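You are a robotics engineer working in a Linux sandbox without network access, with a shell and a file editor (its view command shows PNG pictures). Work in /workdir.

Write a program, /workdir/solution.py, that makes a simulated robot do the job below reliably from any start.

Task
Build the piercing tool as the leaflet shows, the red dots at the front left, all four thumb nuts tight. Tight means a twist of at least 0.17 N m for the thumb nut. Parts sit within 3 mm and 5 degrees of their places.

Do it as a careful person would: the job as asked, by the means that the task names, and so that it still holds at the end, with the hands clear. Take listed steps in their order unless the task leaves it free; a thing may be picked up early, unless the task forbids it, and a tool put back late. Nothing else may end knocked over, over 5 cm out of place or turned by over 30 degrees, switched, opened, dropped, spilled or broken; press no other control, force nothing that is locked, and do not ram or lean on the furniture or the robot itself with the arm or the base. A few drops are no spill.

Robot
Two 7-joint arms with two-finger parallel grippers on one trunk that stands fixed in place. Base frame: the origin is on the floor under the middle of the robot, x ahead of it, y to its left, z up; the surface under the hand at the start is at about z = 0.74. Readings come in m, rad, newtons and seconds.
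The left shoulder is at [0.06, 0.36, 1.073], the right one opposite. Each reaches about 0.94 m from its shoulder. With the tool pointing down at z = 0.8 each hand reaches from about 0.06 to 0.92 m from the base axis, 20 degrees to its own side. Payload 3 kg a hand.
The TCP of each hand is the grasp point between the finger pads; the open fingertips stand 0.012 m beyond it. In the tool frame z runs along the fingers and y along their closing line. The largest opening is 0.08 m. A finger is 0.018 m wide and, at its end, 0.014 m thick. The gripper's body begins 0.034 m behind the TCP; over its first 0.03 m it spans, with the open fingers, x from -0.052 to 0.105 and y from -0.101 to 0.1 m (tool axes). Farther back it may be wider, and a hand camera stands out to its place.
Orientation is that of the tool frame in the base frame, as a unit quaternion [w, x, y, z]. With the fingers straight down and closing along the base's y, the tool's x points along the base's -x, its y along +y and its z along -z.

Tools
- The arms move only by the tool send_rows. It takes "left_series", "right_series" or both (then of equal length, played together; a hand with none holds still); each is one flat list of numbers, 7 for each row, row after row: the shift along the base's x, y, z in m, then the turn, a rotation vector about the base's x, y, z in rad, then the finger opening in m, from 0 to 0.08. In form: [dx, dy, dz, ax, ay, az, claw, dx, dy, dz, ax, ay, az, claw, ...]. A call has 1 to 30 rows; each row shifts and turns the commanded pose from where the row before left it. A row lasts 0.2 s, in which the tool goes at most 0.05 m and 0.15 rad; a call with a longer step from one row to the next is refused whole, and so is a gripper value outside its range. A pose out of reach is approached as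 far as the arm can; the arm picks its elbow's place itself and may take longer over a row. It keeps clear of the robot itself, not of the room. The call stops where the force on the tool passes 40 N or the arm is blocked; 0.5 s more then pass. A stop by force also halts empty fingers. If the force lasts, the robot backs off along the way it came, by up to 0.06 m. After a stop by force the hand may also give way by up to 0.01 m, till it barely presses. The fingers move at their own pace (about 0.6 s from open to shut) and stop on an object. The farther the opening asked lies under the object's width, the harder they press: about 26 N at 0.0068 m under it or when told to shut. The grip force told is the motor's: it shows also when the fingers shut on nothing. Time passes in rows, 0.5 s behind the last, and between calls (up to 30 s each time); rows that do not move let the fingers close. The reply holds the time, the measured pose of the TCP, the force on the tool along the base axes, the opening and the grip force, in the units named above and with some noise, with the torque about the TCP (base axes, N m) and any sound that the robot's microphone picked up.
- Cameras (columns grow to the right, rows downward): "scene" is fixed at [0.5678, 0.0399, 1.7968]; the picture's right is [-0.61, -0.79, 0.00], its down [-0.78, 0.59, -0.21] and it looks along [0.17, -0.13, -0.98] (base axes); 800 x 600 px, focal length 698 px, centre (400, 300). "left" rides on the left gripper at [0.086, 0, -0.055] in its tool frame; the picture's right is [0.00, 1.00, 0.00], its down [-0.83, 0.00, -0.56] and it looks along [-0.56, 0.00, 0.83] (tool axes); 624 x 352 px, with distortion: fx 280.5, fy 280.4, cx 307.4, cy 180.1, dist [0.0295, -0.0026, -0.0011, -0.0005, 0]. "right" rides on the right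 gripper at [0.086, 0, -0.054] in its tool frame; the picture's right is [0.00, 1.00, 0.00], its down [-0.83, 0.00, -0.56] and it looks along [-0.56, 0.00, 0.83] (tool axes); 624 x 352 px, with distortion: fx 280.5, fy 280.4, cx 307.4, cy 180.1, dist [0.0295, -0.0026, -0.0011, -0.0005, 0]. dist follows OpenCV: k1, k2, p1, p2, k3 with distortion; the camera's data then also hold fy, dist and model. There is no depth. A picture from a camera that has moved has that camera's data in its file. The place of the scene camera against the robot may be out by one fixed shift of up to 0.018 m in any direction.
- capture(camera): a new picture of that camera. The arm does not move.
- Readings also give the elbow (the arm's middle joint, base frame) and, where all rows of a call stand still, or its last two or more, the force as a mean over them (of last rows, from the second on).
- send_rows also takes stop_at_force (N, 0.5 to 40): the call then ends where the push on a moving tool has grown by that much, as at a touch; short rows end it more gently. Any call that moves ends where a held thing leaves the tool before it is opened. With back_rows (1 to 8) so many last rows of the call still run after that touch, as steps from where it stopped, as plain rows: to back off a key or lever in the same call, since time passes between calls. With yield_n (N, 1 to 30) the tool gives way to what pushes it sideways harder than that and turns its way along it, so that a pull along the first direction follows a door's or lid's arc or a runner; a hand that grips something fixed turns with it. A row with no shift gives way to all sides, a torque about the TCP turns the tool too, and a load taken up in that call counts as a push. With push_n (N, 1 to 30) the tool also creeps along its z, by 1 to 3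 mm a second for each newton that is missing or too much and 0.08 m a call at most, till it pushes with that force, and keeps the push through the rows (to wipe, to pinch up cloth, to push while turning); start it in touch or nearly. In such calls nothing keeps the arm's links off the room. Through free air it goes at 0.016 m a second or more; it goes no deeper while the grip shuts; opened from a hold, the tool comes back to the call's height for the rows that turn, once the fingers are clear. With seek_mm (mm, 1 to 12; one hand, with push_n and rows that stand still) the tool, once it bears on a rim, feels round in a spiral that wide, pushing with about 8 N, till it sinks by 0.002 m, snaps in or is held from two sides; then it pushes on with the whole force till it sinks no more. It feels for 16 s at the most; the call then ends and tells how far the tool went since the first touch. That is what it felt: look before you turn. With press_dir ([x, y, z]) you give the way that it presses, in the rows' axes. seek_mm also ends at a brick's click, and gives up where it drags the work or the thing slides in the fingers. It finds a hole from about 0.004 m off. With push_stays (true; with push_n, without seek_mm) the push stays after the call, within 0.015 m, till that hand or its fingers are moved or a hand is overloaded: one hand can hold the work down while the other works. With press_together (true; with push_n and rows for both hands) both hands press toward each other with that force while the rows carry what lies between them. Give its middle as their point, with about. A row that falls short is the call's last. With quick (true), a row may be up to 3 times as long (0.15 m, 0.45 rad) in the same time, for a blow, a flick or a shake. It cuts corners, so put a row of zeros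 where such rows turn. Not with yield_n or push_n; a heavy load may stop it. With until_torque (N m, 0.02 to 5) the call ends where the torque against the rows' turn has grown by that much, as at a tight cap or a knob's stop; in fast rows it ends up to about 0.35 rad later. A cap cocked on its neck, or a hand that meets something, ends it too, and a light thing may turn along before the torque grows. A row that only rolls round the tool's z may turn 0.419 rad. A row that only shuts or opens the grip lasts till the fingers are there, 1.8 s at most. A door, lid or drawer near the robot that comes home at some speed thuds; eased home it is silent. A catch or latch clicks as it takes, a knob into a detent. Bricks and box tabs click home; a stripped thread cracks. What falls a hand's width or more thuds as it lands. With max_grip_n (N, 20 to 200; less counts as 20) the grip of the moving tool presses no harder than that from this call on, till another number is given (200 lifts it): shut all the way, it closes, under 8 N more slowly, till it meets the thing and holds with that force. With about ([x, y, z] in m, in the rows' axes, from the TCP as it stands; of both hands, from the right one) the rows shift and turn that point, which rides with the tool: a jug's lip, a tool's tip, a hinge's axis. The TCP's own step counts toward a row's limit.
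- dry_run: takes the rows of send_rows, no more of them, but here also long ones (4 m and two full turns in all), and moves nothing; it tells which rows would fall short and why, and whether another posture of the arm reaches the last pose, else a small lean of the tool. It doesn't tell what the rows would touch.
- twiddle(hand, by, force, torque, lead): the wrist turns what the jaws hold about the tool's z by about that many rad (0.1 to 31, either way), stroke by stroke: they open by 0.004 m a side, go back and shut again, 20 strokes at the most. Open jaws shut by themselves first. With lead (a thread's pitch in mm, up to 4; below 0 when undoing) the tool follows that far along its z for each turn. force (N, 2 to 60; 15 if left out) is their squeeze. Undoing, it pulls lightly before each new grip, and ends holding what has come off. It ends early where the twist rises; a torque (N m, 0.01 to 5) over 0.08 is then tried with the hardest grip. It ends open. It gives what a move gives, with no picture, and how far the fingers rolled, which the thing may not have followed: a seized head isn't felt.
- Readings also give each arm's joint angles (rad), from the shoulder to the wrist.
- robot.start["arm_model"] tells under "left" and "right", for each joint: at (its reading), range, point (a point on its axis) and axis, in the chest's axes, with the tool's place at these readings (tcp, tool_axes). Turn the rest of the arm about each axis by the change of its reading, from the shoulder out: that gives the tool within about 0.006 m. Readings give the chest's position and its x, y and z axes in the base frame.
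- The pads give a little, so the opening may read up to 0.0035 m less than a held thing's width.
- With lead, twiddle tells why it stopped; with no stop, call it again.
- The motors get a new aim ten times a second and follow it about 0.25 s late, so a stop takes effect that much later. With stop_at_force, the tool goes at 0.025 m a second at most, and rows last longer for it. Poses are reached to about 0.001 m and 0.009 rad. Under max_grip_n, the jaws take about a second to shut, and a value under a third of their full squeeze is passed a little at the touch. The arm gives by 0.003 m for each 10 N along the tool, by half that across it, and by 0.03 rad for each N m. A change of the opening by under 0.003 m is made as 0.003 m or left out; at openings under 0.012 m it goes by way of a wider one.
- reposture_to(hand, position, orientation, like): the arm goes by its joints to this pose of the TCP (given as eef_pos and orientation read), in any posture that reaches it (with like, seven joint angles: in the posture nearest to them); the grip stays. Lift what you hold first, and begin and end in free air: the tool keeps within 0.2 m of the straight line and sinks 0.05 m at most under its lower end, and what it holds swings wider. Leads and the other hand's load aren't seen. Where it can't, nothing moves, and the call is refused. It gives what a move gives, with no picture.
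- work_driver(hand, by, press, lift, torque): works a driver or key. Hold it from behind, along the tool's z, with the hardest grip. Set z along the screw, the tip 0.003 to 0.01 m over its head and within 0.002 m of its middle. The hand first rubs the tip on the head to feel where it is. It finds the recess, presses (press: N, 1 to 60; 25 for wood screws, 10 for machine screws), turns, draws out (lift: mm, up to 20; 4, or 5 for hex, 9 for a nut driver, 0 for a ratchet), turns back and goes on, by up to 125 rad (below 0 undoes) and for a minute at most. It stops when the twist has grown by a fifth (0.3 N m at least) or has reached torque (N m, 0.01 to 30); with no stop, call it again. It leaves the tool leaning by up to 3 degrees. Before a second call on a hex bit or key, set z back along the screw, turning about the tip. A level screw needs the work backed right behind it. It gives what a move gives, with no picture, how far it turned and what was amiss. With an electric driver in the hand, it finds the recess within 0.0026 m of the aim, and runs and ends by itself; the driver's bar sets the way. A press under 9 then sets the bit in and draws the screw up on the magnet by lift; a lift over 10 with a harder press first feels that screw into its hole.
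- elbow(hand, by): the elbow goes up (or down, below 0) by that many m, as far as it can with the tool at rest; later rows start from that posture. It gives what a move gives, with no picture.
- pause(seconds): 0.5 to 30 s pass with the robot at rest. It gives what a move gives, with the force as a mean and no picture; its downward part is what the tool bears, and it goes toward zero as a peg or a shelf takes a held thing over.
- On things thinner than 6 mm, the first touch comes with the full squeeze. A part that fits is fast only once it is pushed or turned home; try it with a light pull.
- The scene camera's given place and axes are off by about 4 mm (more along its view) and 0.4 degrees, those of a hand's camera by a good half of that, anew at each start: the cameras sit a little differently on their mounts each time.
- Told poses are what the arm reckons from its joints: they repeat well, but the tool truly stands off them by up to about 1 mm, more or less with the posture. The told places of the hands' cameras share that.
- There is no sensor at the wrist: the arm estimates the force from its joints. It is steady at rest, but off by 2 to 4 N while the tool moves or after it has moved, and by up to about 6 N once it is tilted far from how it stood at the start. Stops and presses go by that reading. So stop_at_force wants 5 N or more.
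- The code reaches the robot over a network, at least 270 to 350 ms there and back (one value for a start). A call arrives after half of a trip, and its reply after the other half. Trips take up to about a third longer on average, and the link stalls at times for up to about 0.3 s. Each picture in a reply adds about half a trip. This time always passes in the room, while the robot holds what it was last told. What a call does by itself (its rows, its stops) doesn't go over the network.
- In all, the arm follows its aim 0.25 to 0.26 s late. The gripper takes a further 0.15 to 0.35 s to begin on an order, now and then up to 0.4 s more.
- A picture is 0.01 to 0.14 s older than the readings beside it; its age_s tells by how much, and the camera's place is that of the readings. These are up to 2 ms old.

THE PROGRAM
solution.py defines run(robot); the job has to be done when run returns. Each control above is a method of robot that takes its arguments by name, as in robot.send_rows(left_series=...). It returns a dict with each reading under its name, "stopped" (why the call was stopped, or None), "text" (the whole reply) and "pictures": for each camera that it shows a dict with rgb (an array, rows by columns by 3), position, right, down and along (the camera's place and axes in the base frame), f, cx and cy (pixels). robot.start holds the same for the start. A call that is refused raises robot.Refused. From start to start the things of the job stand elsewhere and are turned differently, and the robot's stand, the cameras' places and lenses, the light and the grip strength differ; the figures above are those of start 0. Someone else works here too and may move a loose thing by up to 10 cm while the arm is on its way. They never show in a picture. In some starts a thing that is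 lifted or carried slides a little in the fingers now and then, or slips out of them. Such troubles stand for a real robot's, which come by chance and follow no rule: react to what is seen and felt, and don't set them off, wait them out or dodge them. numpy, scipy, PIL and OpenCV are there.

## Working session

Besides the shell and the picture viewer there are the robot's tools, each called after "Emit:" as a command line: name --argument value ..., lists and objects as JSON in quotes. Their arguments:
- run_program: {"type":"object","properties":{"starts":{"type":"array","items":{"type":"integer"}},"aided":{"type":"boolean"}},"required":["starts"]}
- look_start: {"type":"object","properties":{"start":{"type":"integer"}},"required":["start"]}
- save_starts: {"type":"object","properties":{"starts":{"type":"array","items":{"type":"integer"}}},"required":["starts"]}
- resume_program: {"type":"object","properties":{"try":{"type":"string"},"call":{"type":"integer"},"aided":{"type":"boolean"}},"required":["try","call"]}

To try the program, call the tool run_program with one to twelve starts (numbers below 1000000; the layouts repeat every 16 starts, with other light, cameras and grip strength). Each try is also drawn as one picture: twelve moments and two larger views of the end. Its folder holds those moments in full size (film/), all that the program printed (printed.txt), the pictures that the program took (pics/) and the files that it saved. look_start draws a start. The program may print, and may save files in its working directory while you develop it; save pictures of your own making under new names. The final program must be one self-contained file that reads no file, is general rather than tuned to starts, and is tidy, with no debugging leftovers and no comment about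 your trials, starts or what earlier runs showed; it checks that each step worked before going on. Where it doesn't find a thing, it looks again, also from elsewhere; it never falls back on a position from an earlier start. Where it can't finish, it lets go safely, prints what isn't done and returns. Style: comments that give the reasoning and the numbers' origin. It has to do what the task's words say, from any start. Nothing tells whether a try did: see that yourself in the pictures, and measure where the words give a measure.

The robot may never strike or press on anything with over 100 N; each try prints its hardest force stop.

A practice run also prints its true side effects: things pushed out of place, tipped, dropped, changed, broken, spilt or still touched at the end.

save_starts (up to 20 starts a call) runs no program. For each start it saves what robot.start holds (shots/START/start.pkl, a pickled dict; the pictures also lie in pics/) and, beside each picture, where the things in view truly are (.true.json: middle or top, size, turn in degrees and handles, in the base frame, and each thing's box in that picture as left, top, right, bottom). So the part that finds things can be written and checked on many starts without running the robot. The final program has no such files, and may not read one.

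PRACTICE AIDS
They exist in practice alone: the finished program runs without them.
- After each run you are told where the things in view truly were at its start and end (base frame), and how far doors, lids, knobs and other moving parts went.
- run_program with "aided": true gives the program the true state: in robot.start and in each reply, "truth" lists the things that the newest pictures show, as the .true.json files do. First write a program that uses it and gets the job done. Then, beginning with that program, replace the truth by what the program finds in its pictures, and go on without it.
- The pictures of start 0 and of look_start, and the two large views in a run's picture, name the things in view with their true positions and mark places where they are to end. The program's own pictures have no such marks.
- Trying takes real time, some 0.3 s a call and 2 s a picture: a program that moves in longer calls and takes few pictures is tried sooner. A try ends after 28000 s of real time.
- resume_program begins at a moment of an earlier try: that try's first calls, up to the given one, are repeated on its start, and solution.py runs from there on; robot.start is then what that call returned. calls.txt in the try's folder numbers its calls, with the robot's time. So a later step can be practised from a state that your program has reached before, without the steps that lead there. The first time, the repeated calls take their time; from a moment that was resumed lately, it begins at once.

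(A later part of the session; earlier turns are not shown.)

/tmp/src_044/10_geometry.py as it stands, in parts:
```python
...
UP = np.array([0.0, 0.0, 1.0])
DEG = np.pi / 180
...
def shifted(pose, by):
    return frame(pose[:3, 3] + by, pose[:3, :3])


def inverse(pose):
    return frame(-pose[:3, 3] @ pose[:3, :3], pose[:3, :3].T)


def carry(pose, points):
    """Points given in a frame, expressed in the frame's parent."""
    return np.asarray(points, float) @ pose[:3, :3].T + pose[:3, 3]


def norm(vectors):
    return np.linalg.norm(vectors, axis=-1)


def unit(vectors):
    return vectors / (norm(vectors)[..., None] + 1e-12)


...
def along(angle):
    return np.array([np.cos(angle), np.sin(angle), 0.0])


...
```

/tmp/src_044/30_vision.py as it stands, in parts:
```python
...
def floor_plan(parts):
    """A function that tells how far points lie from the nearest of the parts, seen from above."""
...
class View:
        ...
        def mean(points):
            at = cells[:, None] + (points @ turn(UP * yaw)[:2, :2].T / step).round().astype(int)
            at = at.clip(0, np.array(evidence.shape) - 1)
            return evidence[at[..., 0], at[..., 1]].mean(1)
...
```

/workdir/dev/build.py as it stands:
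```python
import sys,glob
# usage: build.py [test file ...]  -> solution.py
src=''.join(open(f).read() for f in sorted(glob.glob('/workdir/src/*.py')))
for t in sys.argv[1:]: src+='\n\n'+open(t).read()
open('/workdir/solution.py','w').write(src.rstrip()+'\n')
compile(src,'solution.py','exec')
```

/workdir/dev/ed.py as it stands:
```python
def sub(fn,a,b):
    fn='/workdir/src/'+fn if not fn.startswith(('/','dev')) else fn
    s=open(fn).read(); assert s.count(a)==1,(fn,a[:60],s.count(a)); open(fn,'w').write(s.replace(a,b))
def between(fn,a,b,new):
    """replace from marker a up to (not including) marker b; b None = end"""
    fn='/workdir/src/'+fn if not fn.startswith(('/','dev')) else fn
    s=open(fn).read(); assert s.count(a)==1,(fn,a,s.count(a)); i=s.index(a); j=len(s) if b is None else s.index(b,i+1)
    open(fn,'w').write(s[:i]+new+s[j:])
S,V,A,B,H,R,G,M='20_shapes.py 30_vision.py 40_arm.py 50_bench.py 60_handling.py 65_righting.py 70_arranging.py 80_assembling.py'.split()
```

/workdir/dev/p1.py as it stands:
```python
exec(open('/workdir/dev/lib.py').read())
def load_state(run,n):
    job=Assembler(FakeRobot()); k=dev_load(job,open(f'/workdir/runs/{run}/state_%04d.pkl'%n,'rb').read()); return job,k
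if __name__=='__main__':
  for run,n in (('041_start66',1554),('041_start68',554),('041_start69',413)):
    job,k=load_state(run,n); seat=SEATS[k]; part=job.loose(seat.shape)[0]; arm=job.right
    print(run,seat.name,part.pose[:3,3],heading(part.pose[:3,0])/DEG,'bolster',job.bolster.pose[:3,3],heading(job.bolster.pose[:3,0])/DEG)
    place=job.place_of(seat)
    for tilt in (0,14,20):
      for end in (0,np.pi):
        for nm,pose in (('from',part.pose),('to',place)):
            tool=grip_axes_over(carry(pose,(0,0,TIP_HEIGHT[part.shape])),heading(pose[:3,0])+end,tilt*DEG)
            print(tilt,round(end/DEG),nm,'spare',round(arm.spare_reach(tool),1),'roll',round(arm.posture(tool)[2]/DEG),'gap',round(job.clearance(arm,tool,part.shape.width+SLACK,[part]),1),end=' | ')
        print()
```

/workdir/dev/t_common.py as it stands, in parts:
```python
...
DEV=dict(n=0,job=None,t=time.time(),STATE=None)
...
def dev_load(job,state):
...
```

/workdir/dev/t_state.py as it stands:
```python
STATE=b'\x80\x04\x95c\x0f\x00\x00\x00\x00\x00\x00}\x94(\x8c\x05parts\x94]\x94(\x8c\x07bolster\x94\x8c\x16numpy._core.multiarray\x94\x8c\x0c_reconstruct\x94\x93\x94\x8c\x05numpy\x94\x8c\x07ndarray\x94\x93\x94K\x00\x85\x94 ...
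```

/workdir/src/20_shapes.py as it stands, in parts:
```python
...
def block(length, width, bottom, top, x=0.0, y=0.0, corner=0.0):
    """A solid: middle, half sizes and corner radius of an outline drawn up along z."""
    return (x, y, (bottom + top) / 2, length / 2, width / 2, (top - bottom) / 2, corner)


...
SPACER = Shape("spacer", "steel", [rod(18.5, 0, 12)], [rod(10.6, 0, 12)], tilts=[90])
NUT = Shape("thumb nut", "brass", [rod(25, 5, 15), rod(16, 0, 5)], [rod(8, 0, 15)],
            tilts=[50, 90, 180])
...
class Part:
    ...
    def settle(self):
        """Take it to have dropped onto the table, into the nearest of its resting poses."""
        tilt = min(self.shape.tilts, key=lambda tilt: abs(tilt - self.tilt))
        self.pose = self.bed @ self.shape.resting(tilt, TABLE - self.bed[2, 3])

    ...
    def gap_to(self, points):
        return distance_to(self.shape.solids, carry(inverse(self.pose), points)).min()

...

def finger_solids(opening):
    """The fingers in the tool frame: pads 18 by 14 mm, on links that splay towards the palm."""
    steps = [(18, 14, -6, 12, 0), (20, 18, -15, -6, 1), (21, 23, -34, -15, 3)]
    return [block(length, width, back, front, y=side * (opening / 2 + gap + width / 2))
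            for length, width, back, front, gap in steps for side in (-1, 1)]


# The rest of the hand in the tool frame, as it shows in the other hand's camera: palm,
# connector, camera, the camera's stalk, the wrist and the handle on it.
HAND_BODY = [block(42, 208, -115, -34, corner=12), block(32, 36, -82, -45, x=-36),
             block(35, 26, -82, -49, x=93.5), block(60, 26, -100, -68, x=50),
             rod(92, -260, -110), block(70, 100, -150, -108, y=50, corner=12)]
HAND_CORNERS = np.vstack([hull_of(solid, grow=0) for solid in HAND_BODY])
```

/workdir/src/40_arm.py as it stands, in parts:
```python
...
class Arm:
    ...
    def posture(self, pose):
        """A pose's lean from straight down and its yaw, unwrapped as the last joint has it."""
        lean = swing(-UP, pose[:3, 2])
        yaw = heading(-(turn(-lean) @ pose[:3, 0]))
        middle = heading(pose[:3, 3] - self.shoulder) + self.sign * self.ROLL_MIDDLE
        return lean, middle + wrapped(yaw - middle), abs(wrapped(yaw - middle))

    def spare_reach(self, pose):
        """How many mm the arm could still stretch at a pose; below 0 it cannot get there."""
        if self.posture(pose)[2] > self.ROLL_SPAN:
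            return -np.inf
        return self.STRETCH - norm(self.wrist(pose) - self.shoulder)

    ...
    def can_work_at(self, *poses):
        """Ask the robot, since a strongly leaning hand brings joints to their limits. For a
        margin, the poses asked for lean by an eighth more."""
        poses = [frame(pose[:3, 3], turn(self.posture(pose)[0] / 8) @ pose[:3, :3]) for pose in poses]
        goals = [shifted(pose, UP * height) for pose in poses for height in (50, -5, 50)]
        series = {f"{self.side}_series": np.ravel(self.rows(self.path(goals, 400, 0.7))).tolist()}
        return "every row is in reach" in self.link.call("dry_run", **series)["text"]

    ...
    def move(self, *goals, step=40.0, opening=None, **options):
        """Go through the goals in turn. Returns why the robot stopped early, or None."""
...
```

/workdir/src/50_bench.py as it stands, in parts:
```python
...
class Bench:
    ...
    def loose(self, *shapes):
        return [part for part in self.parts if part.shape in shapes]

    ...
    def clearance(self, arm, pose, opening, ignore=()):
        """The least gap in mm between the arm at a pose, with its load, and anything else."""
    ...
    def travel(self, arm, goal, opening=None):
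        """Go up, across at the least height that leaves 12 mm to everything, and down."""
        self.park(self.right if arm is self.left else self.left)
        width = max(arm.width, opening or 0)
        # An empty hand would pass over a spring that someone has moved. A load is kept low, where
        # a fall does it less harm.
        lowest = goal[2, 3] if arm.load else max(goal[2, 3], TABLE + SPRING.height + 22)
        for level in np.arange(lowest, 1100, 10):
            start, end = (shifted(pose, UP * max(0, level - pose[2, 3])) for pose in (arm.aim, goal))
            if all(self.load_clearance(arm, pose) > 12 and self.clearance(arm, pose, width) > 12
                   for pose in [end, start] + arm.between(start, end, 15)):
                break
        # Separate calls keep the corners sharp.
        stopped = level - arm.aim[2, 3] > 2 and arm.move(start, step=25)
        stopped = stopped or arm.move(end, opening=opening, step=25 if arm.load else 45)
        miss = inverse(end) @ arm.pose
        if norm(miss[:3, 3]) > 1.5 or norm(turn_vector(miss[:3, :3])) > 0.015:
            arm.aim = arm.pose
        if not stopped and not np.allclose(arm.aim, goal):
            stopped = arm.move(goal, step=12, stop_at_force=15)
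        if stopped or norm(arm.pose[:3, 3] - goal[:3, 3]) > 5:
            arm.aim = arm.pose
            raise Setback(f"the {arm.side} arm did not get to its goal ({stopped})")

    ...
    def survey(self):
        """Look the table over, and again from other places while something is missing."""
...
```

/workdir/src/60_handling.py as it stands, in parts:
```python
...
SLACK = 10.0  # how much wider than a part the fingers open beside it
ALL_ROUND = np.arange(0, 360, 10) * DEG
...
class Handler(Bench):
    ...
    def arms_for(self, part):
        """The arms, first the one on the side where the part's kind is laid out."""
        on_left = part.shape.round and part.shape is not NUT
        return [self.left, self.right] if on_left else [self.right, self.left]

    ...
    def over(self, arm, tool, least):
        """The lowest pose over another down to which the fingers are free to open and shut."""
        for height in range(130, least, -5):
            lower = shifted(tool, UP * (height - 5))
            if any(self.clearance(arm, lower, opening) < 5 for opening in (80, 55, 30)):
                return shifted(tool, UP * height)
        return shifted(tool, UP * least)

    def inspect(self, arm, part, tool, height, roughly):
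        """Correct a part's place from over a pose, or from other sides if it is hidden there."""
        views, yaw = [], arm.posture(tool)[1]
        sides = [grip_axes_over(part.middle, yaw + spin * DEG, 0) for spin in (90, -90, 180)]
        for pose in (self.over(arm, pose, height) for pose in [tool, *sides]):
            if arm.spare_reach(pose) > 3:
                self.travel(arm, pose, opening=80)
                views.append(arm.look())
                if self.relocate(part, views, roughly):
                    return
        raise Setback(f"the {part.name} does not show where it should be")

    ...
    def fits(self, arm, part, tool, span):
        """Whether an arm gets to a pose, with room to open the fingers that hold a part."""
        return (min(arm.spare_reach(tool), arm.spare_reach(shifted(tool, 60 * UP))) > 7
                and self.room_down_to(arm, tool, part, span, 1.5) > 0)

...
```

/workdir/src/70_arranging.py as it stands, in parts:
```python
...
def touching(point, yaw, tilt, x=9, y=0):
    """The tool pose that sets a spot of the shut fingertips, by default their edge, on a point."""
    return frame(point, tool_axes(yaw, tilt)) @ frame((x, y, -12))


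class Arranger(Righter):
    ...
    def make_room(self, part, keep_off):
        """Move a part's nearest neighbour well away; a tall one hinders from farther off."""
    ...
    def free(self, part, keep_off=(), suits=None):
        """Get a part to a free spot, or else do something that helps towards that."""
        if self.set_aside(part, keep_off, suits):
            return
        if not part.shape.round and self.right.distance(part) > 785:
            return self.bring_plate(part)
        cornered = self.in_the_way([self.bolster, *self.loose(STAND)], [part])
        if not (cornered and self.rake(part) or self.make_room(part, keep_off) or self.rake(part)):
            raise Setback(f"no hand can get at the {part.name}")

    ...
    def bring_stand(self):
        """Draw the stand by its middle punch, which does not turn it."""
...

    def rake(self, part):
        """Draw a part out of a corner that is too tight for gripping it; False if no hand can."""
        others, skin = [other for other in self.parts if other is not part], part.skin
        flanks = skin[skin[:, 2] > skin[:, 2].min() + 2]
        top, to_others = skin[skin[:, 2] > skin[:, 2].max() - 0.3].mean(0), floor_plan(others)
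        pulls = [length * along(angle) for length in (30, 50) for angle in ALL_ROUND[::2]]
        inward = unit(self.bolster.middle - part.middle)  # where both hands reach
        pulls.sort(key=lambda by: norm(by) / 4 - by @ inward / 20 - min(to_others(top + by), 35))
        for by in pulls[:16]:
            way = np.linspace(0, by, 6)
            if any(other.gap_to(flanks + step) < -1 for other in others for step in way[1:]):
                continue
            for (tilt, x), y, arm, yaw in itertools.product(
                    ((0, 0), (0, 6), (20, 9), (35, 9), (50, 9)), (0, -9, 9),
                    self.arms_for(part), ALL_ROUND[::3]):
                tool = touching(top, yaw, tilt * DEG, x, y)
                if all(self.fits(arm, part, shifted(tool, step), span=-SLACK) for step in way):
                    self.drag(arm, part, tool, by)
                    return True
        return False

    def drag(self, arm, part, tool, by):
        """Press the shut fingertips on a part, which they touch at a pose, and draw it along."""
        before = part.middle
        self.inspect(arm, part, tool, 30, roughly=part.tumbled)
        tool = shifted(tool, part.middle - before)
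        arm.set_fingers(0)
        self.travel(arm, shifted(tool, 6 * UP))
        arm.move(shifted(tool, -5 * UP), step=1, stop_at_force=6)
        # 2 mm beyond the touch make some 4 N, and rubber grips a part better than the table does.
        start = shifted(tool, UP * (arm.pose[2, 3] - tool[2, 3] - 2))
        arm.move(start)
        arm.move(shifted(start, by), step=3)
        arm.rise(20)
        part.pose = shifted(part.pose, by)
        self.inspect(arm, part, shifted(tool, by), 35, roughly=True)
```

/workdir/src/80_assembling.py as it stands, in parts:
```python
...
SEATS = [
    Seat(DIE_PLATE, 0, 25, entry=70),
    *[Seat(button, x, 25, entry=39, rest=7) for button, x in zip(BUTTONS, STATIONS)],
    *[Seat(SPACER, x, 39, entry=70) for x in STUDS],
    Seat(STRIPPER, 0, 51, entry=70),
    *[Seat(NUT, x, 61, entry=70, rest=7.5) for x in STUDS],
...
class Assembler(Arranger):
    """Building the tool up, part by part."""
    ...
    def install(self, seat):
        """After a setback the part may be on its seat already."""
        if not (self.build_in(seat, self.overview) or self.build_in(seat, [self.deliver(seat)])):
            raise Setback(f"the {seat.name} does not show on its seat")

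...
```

View /workdir/v/a.png

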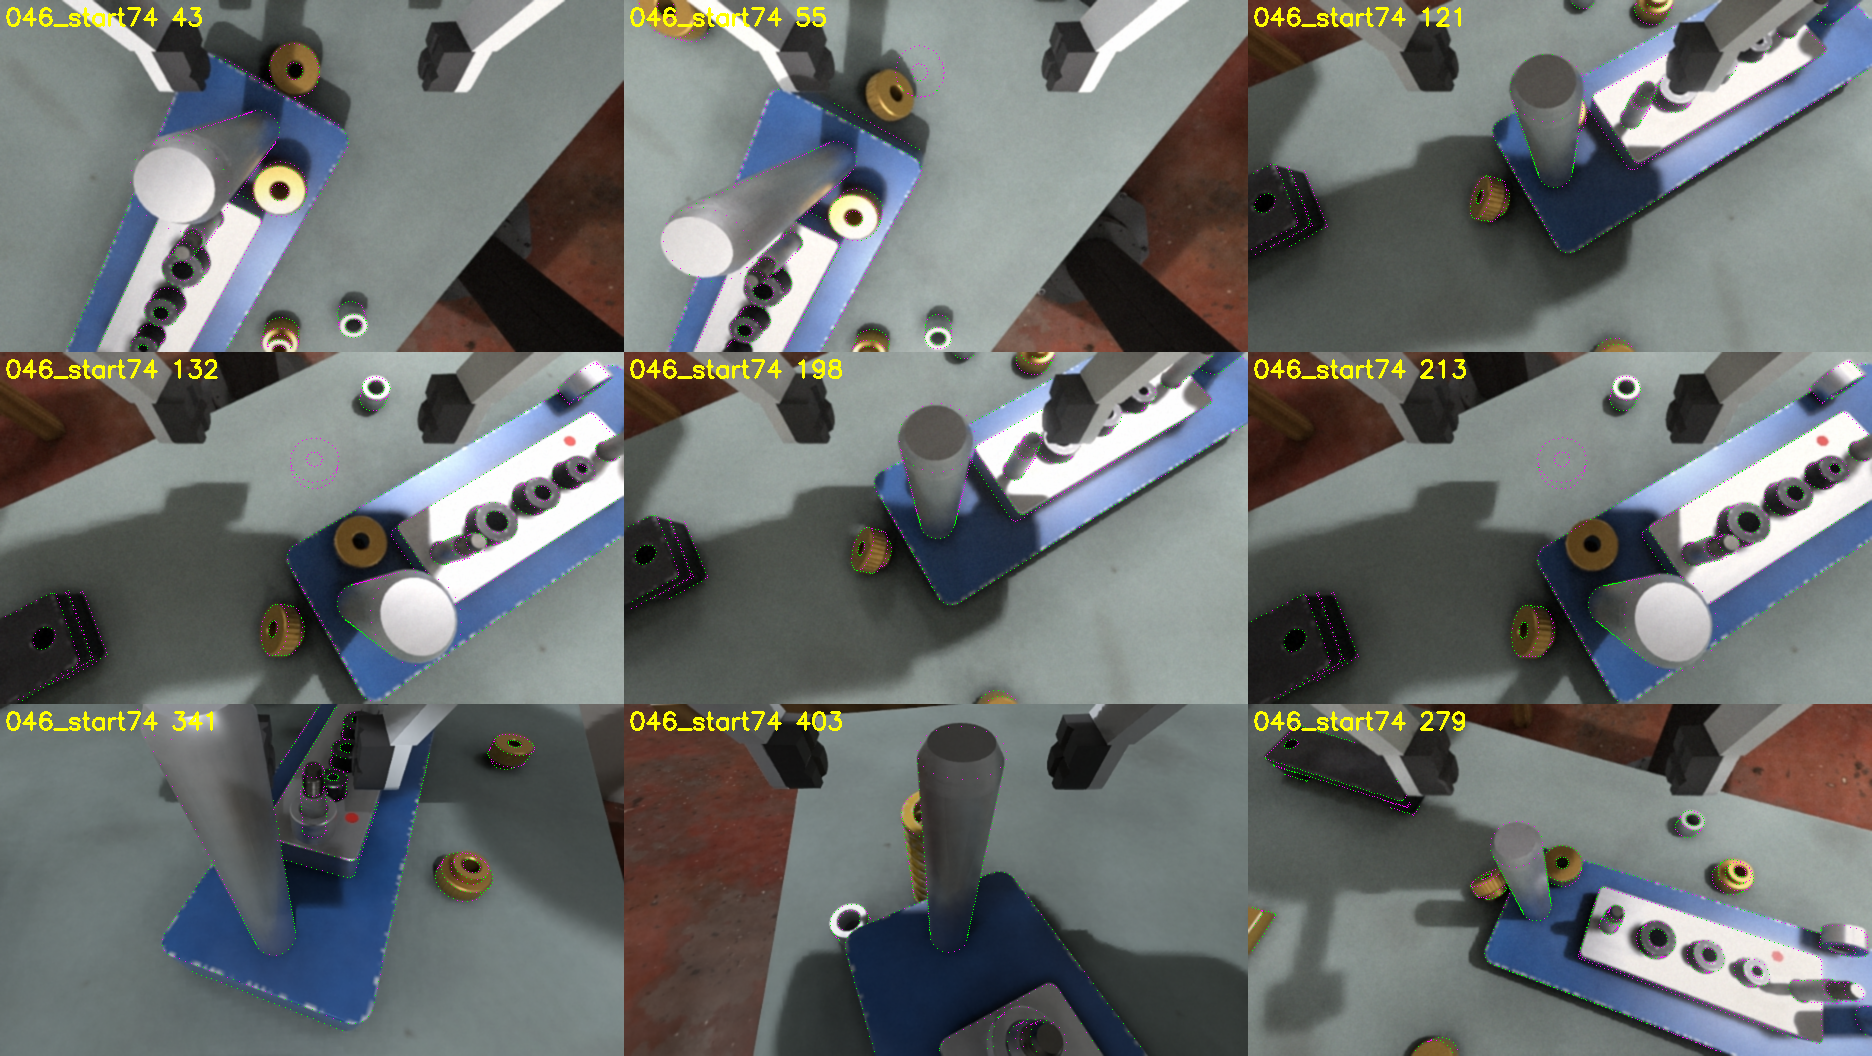

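```bash
cd /workdir && cat > /tmp/e.py <<'E'
exec(open('/workdir/dev/ed.py').read())
between(S,'''def finger_solids(opening):''','''# The rest of the hand''','''def finger_solids(opening):
    """The fingers in the tool frame: pads 18 by 14 mm, on links that splay towards the palm.

    For a pair of openings, the solids fill all that the fingers sweep in between.
    """
    inner, outer = np.min(opening) / 2, np.max(opening) / 2
    steps = [(18, 14, -6, 12, 0), (20, 18, -15, -6, 1), (21, 23, -34, -15, 3)]
    return [block(length, width + outer - inner, back, front,
                  y=side * (gap + (inner + outer + width) / 2))
            for length, width, back, front, gap in steps for side in (-1, 1)]


''')
sub(B,'''        width = max(arm.width, opening or 0)
''','''        sweep = (arm.width if arm.load else 0, max(arm.width, opening or 0))
''')
sub(B,'''self.clearance(arm, pose, width) > 12''','''self.clearance(arm, pose, sweep) > 12''')
between(H,'''        for height in range(130, least, -5):''','''    def inspect(''','''        for height in range(130, least, -5):
            if self.clearance(arm, shifted(tool, UP * (height - 5)), (20, 80)) < 5:
                return shifted(tool, UP * height)
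        return shifted(tool, UP * least)

''')
between(G,'''    def rake(self, part):''','''    def drag(self''','''    def rake(self, part):
        """Draw a part out of a corner that is too tight for gripping it; False if no hand can."""
        others, skin = [other for other in self.parts if other is not part], part.skin
        flanks, top = skin[skin[:, 2] > skin[:, 2].min() + 2], skin[skin[:, 2] > skin[:, 2].max() - 0.3]
        to_others, inward = floor_plan(others), unit(self.bolster.middle - part.middle)
        pulls = sorted((length * along(angle) for length in (30, 50) for angle in ALL_ROUND[::2]),
                       key=lambda by: norm(by) / 4 - by @ inward / 20
                       - min(to_others(part.middle + by), 35))
        ways = [way for way in np.linspace(0, pulls[:16], 6, axis=1)
                if all(other.gap_to(flanks + step) > -1 for other in others for step in way[1:])]
        # Pressed near its rear rim, a standing part does not tip.
        rear = max(0, np.ptp(top[:, 0]) / 2 - 3) * (np.sin(part.tilt) < 0.1)
        for (tilt, x), way, y, arm, yaw in itertools.product(
                ((0, 0), (0, 6), (20, 9), (35, 9), (50, 9)), ways, (0, -9, 9),
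                self.arms_for(part), ALL_ROUND[::3]):
            tool = touching(top.mean(0) - rear * unit(way[-1]), yaw, tilt * DEG, x, y)
            if all(self.fits(arm, part, shifted(tool, step), span=-SLACK) for step in way):
                self.drag(arm, part, tool, way[-1])
                return True
        return False

''')
sub(G,'''        self.travel(arm, shifted(tool, 6 * UP))
        arm.move(shifted(tool, -5 * UP), step=1, stop_at_force=6)''','''        self.travel(arm, shifted(tool, 6 * UP))
        arm.settle(shifted(tool, 5 * UP), within=1)
        arm.move(shifted(tool, -6 * UP), step=1, stop_at_force=6)''')
sub(G,'''        if not (cornered and self.rake(part) or self.make_room(part, keep_off) or self.rake(part)):''','''        if not ((not cornered and self.make_room(part, keep_off))
                or (part.shape.round and self.rake(part)) or self.make_room(part, keep_off)):''')
E
python3 /tmp/e.py; cat > dev/t_go.py <<'E'
def run(robot):
    job=Assembler(robot); k=dev_load(job,STATE); DEV['max']=250
    loc=lambda p: carry(inverse(job.bolster.pose),p.middle)
    for x,y in ((130,-1),(79,-22),(-28,-74),(-78,-37),(9,-109)):
        p=min(job.loose(NUT,SPACER),key=lambda p:norm(loc(p)[:2]-(x,y))); a=loc(p)
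        try: print(job.rake(p),p.name,a,'->',loc(p),DEV['n'])
        except Setback as e: print(e,a,'expected',loc(p),DEV['n'])
    job.survey()
    for p in job.loose(SPACER,NUT): print(p.name,loc(p),round(p.tilt/DEG))
E
python3 dev/build.py dev/t_common.py dev/t_state.py dev/t_go.py
```

```text
(no output)
```

Emit:
resume_program --try "045_start74" --call 461 --aided true

```text
start 74: the program ran to its end; ended at 1093 s after 130 calls; force stops 0; side effects: none; picture: runs/047_start74/film.png
truly, at the start (base frame, m): bolster middle [0.77, -0.12, 0.796], turned -105.0 degrees; die plate middle [0.923, -0.286, 0.747], turned -101.0 degrees; small die button middle [0.673, 0.108, 0.751], turned -85.0 degrees; small punch middle [0.885, 0.131, 0.773], turned -57.0 degrees; medium die button middle [0.784, 0.11, 0.751], turned -120.0 degrees; medium punch middle [0.913, 0.09, 0.773], turned -57.0 degrees; large die button middle [0.718, 0.164, 0.751], turned -85.0 degrees; large punch middle [0.858, 0.173, 0.773], turned -57.0 degrees; spacer middle [0.717, 0.072, 0.746], turned -83.0 degrees; spacer middle [0.667, 0.01, 0.746], turned -77.0 degrees; stripper plate middle [0.785, -0.385, 0.745], turned -84.0 degrees; die spring middle [0.589, 0.144, 0.77], turned -123.0 degrees; die spring middle [0.662, 0.176, 0.77], turned -89.0 degrees; punch holder middle [0.701, -0.51, 0.761], turned 3.0 degrees; backing plate middle [0.634, -0.342, 0.75], turned -89.0 degrees; thumb nut middle [0.628, -0.032, 0.747], turned -89.0 degrees
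truly, at the end (base frame, m): bolster middle [0.696, -0.05, 0.796], turned -89.0 degrees; die plate middle [0.696, -0.049, 0.772], turned -89.0 degrees; small die button middle [0.695, -0.024, 0.776], turned -83.0 degrees; small punch middle [0.85, 0.142, 0.773], turned -57.0 degrees; medium die button middle [0.696, -0.048, 0.776], turned -71.0 degrees; medium punch middle [0.879, 0.1, 0.773], turned -56.0 degrees; large die button middle [0.696, -0.074, 0.784], turned -103.0 degrees; large punch middle [0.823, 0.184, 0.773], turned -56.0 degrees; spacer middle [0.616, -0.06, 0.746], turned -83.0 degrees; spacer middle [0.642, 0.008, 0.75], turned 62.0 degrees; stripper plate middle [0.785, -0.385, 0.745], turned -84.0 degrees; die spring middle [0.589, 0.144, 0.77], turned -123.0 degrees; die spring middle [0.662, 0.176, 0.77], turned -89.0 degrees; punch holder middle [0.701, -0.51, 0.761], turned 3.0 degrees; backing plate middle [0.634, -0.342, 0.75], turned -89.0 degrees; thumb nut middle [0.697, -0.18, 0.747], turned -54.0 degrees
False thumb nut [130.59  -1.02   7.5 ] -> [130.59  -1.02   7.5 ] 0
the thumb nut does not show where it should be [ 79.46 -22.25  32.5 ] expected [123.21 -48.33  32.5 ] 24
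True thumb nut [-28.4  -74.43   7.5 ] -> [-55.38 -78.37   7.5 ] 40
the spacer does not show where it should be [-77.7  -37.34  34.14] expected [-109.74  -74.57   34.14] 66
True spacer [   9.43 -109.27    6.  ] -> [  9.69 -79.93   6.  ] 81
thumb nut [31.36 38.63 32.5 ] 0
thumb nut [130.58  -1.06   7.5 ] 0
thumb nut [-55.26 -78.14   7.5 ] 180
spacer [  9.41 -79.83   6.  ] 0
thumb nut [126.43 -70.58   7.5 ] 180
spacer [-58.04 -52.68   9.14] 90
```

```bash
cd /workdir && cat > /tmp/e.py <<'E'
exec(open('/workdir/dev/ed.py').read())
between(G,'''        others, skin = [other for other in self.parts if other is not part], part.skin''','''            if all(self.fits(arm, part, shifted(tool, step)''','''        others, skin = [other for other in self.parts if other is not part], part.skin
        flanks = skin[skin[:, 2] > skin[:, 2].min() + 2]
        top = skin[skin[:, 2] > skin[:, 2].max() - 0.3]
        pulls = np.array([length * along(angle) for length in (30, 50) for angle in ALL_ROUND[::2]])
        # Towards free space, but not towards the table's edge or out of reach.
        ends = part.middle + pulls
        costs = (norm(pulls) / 4 - floor_plan(others)(ends).clip(max=35)
                 + (590 - ends[:, 0]).clip(0) + norm(ends - self.bolster.middle) / 20)
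        ways = [way for way in np.linspace(0, pulls[costs.argsort()[:20]], 6, axis=1)
                if all(other.gap_to(flanks + step) > -1 for other in others for step in way[1:])]
        # Pressed near its rear rim, a standing part does not tip.
        rear = max(0, np.ptp(top[:, 0]) / 2 - 3) * (np.sin(part.tilt) < 0.1)
        for (tilt, x), share, way, y, arm, yaw in itertools.product(
                ((0, 0), (0, 6), (20, 9), (35, 9), (50, 9)), (1, 0.5) if rear else (0,), ways,
                (0, -9, 9), self.arms_for(part), ALL_ROUND[::3]):
            tool = touching(top.mean(0) - share * rear * unit(way[-1]), yaw, tilt * DEG, x, y)
''')
E
python3 /tmp/e.py; cat > /tmp/a.py <<'E'
__name__='x'
exec(open('/workdir/dev/p1.py').read())
job,k=load_state('045_start74',123)
loc=lambda p: carry(inverse(job.bolster.pose),p.middle)
p=min(job.loose(NUT),key=lambda p:norm(loc(p)[:2]-(130,0)))
job.drag=lambda arm,part,tool,by: print(arm.side,tool[:3,3]-part.middle,arm.posture(tool)[0]/DEG,by)
t=time.time(); print(job.rake(p),time.time()-t)
class Stop(Exception): pass
job,k=load_state('044_start76',403)
def grasp(arm,part,tool): print(tool[:3,3],arm.posture(tool)[0]/DEG,arm.spare_reach(tool)); raise Stop
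job.grasp=grasp
try: job.bring_stand()
except Stop: pass
job,k=load_state('044_start73',291)
def drag(arm,part,tool,by): print(part.name,tool[:3,3],by); raise Stop
job.drag=drag; job.grasp=grasp
try: job.install(SEATS[0])
except Stop: pass
E
python3 /tmp/a.py;  python3 dev/build.py dev/t_common.py
```

```text
right [ 3.36 -7.45 22.11] [43.3 25.  -0. ] [-50.   0.   0.]
True 11.496574401855469
[924.08 137.56 802.44] [ -7.29 -41.36   0.  ] 8.447122233019968
stripper plate [ 860.32 -337.58  763.38] [-21.85  -0.61   0.  ]
```

```bash
cd /workdir && cat > /tmp/e.py <<'E'
exec(open('/workdir/dev/ed.py').read())
sub(G,'''            if all(self.fits(arm, part, shifted(tool, step), span=-SLACK) for step in way):
''','''            if (all(self.fits(arm, part, shifted(tool, step), span=-SLACK) for step in way)
                    and arm.can_work_at(tool, shifted(tool, way[-1]))):
''')
E
python3 /tmp/e.py; python3 dev/build.py dev/t_common.py; rm -rf runs/03[0-9]_* runs/040_*
```

```text
(no output)
```

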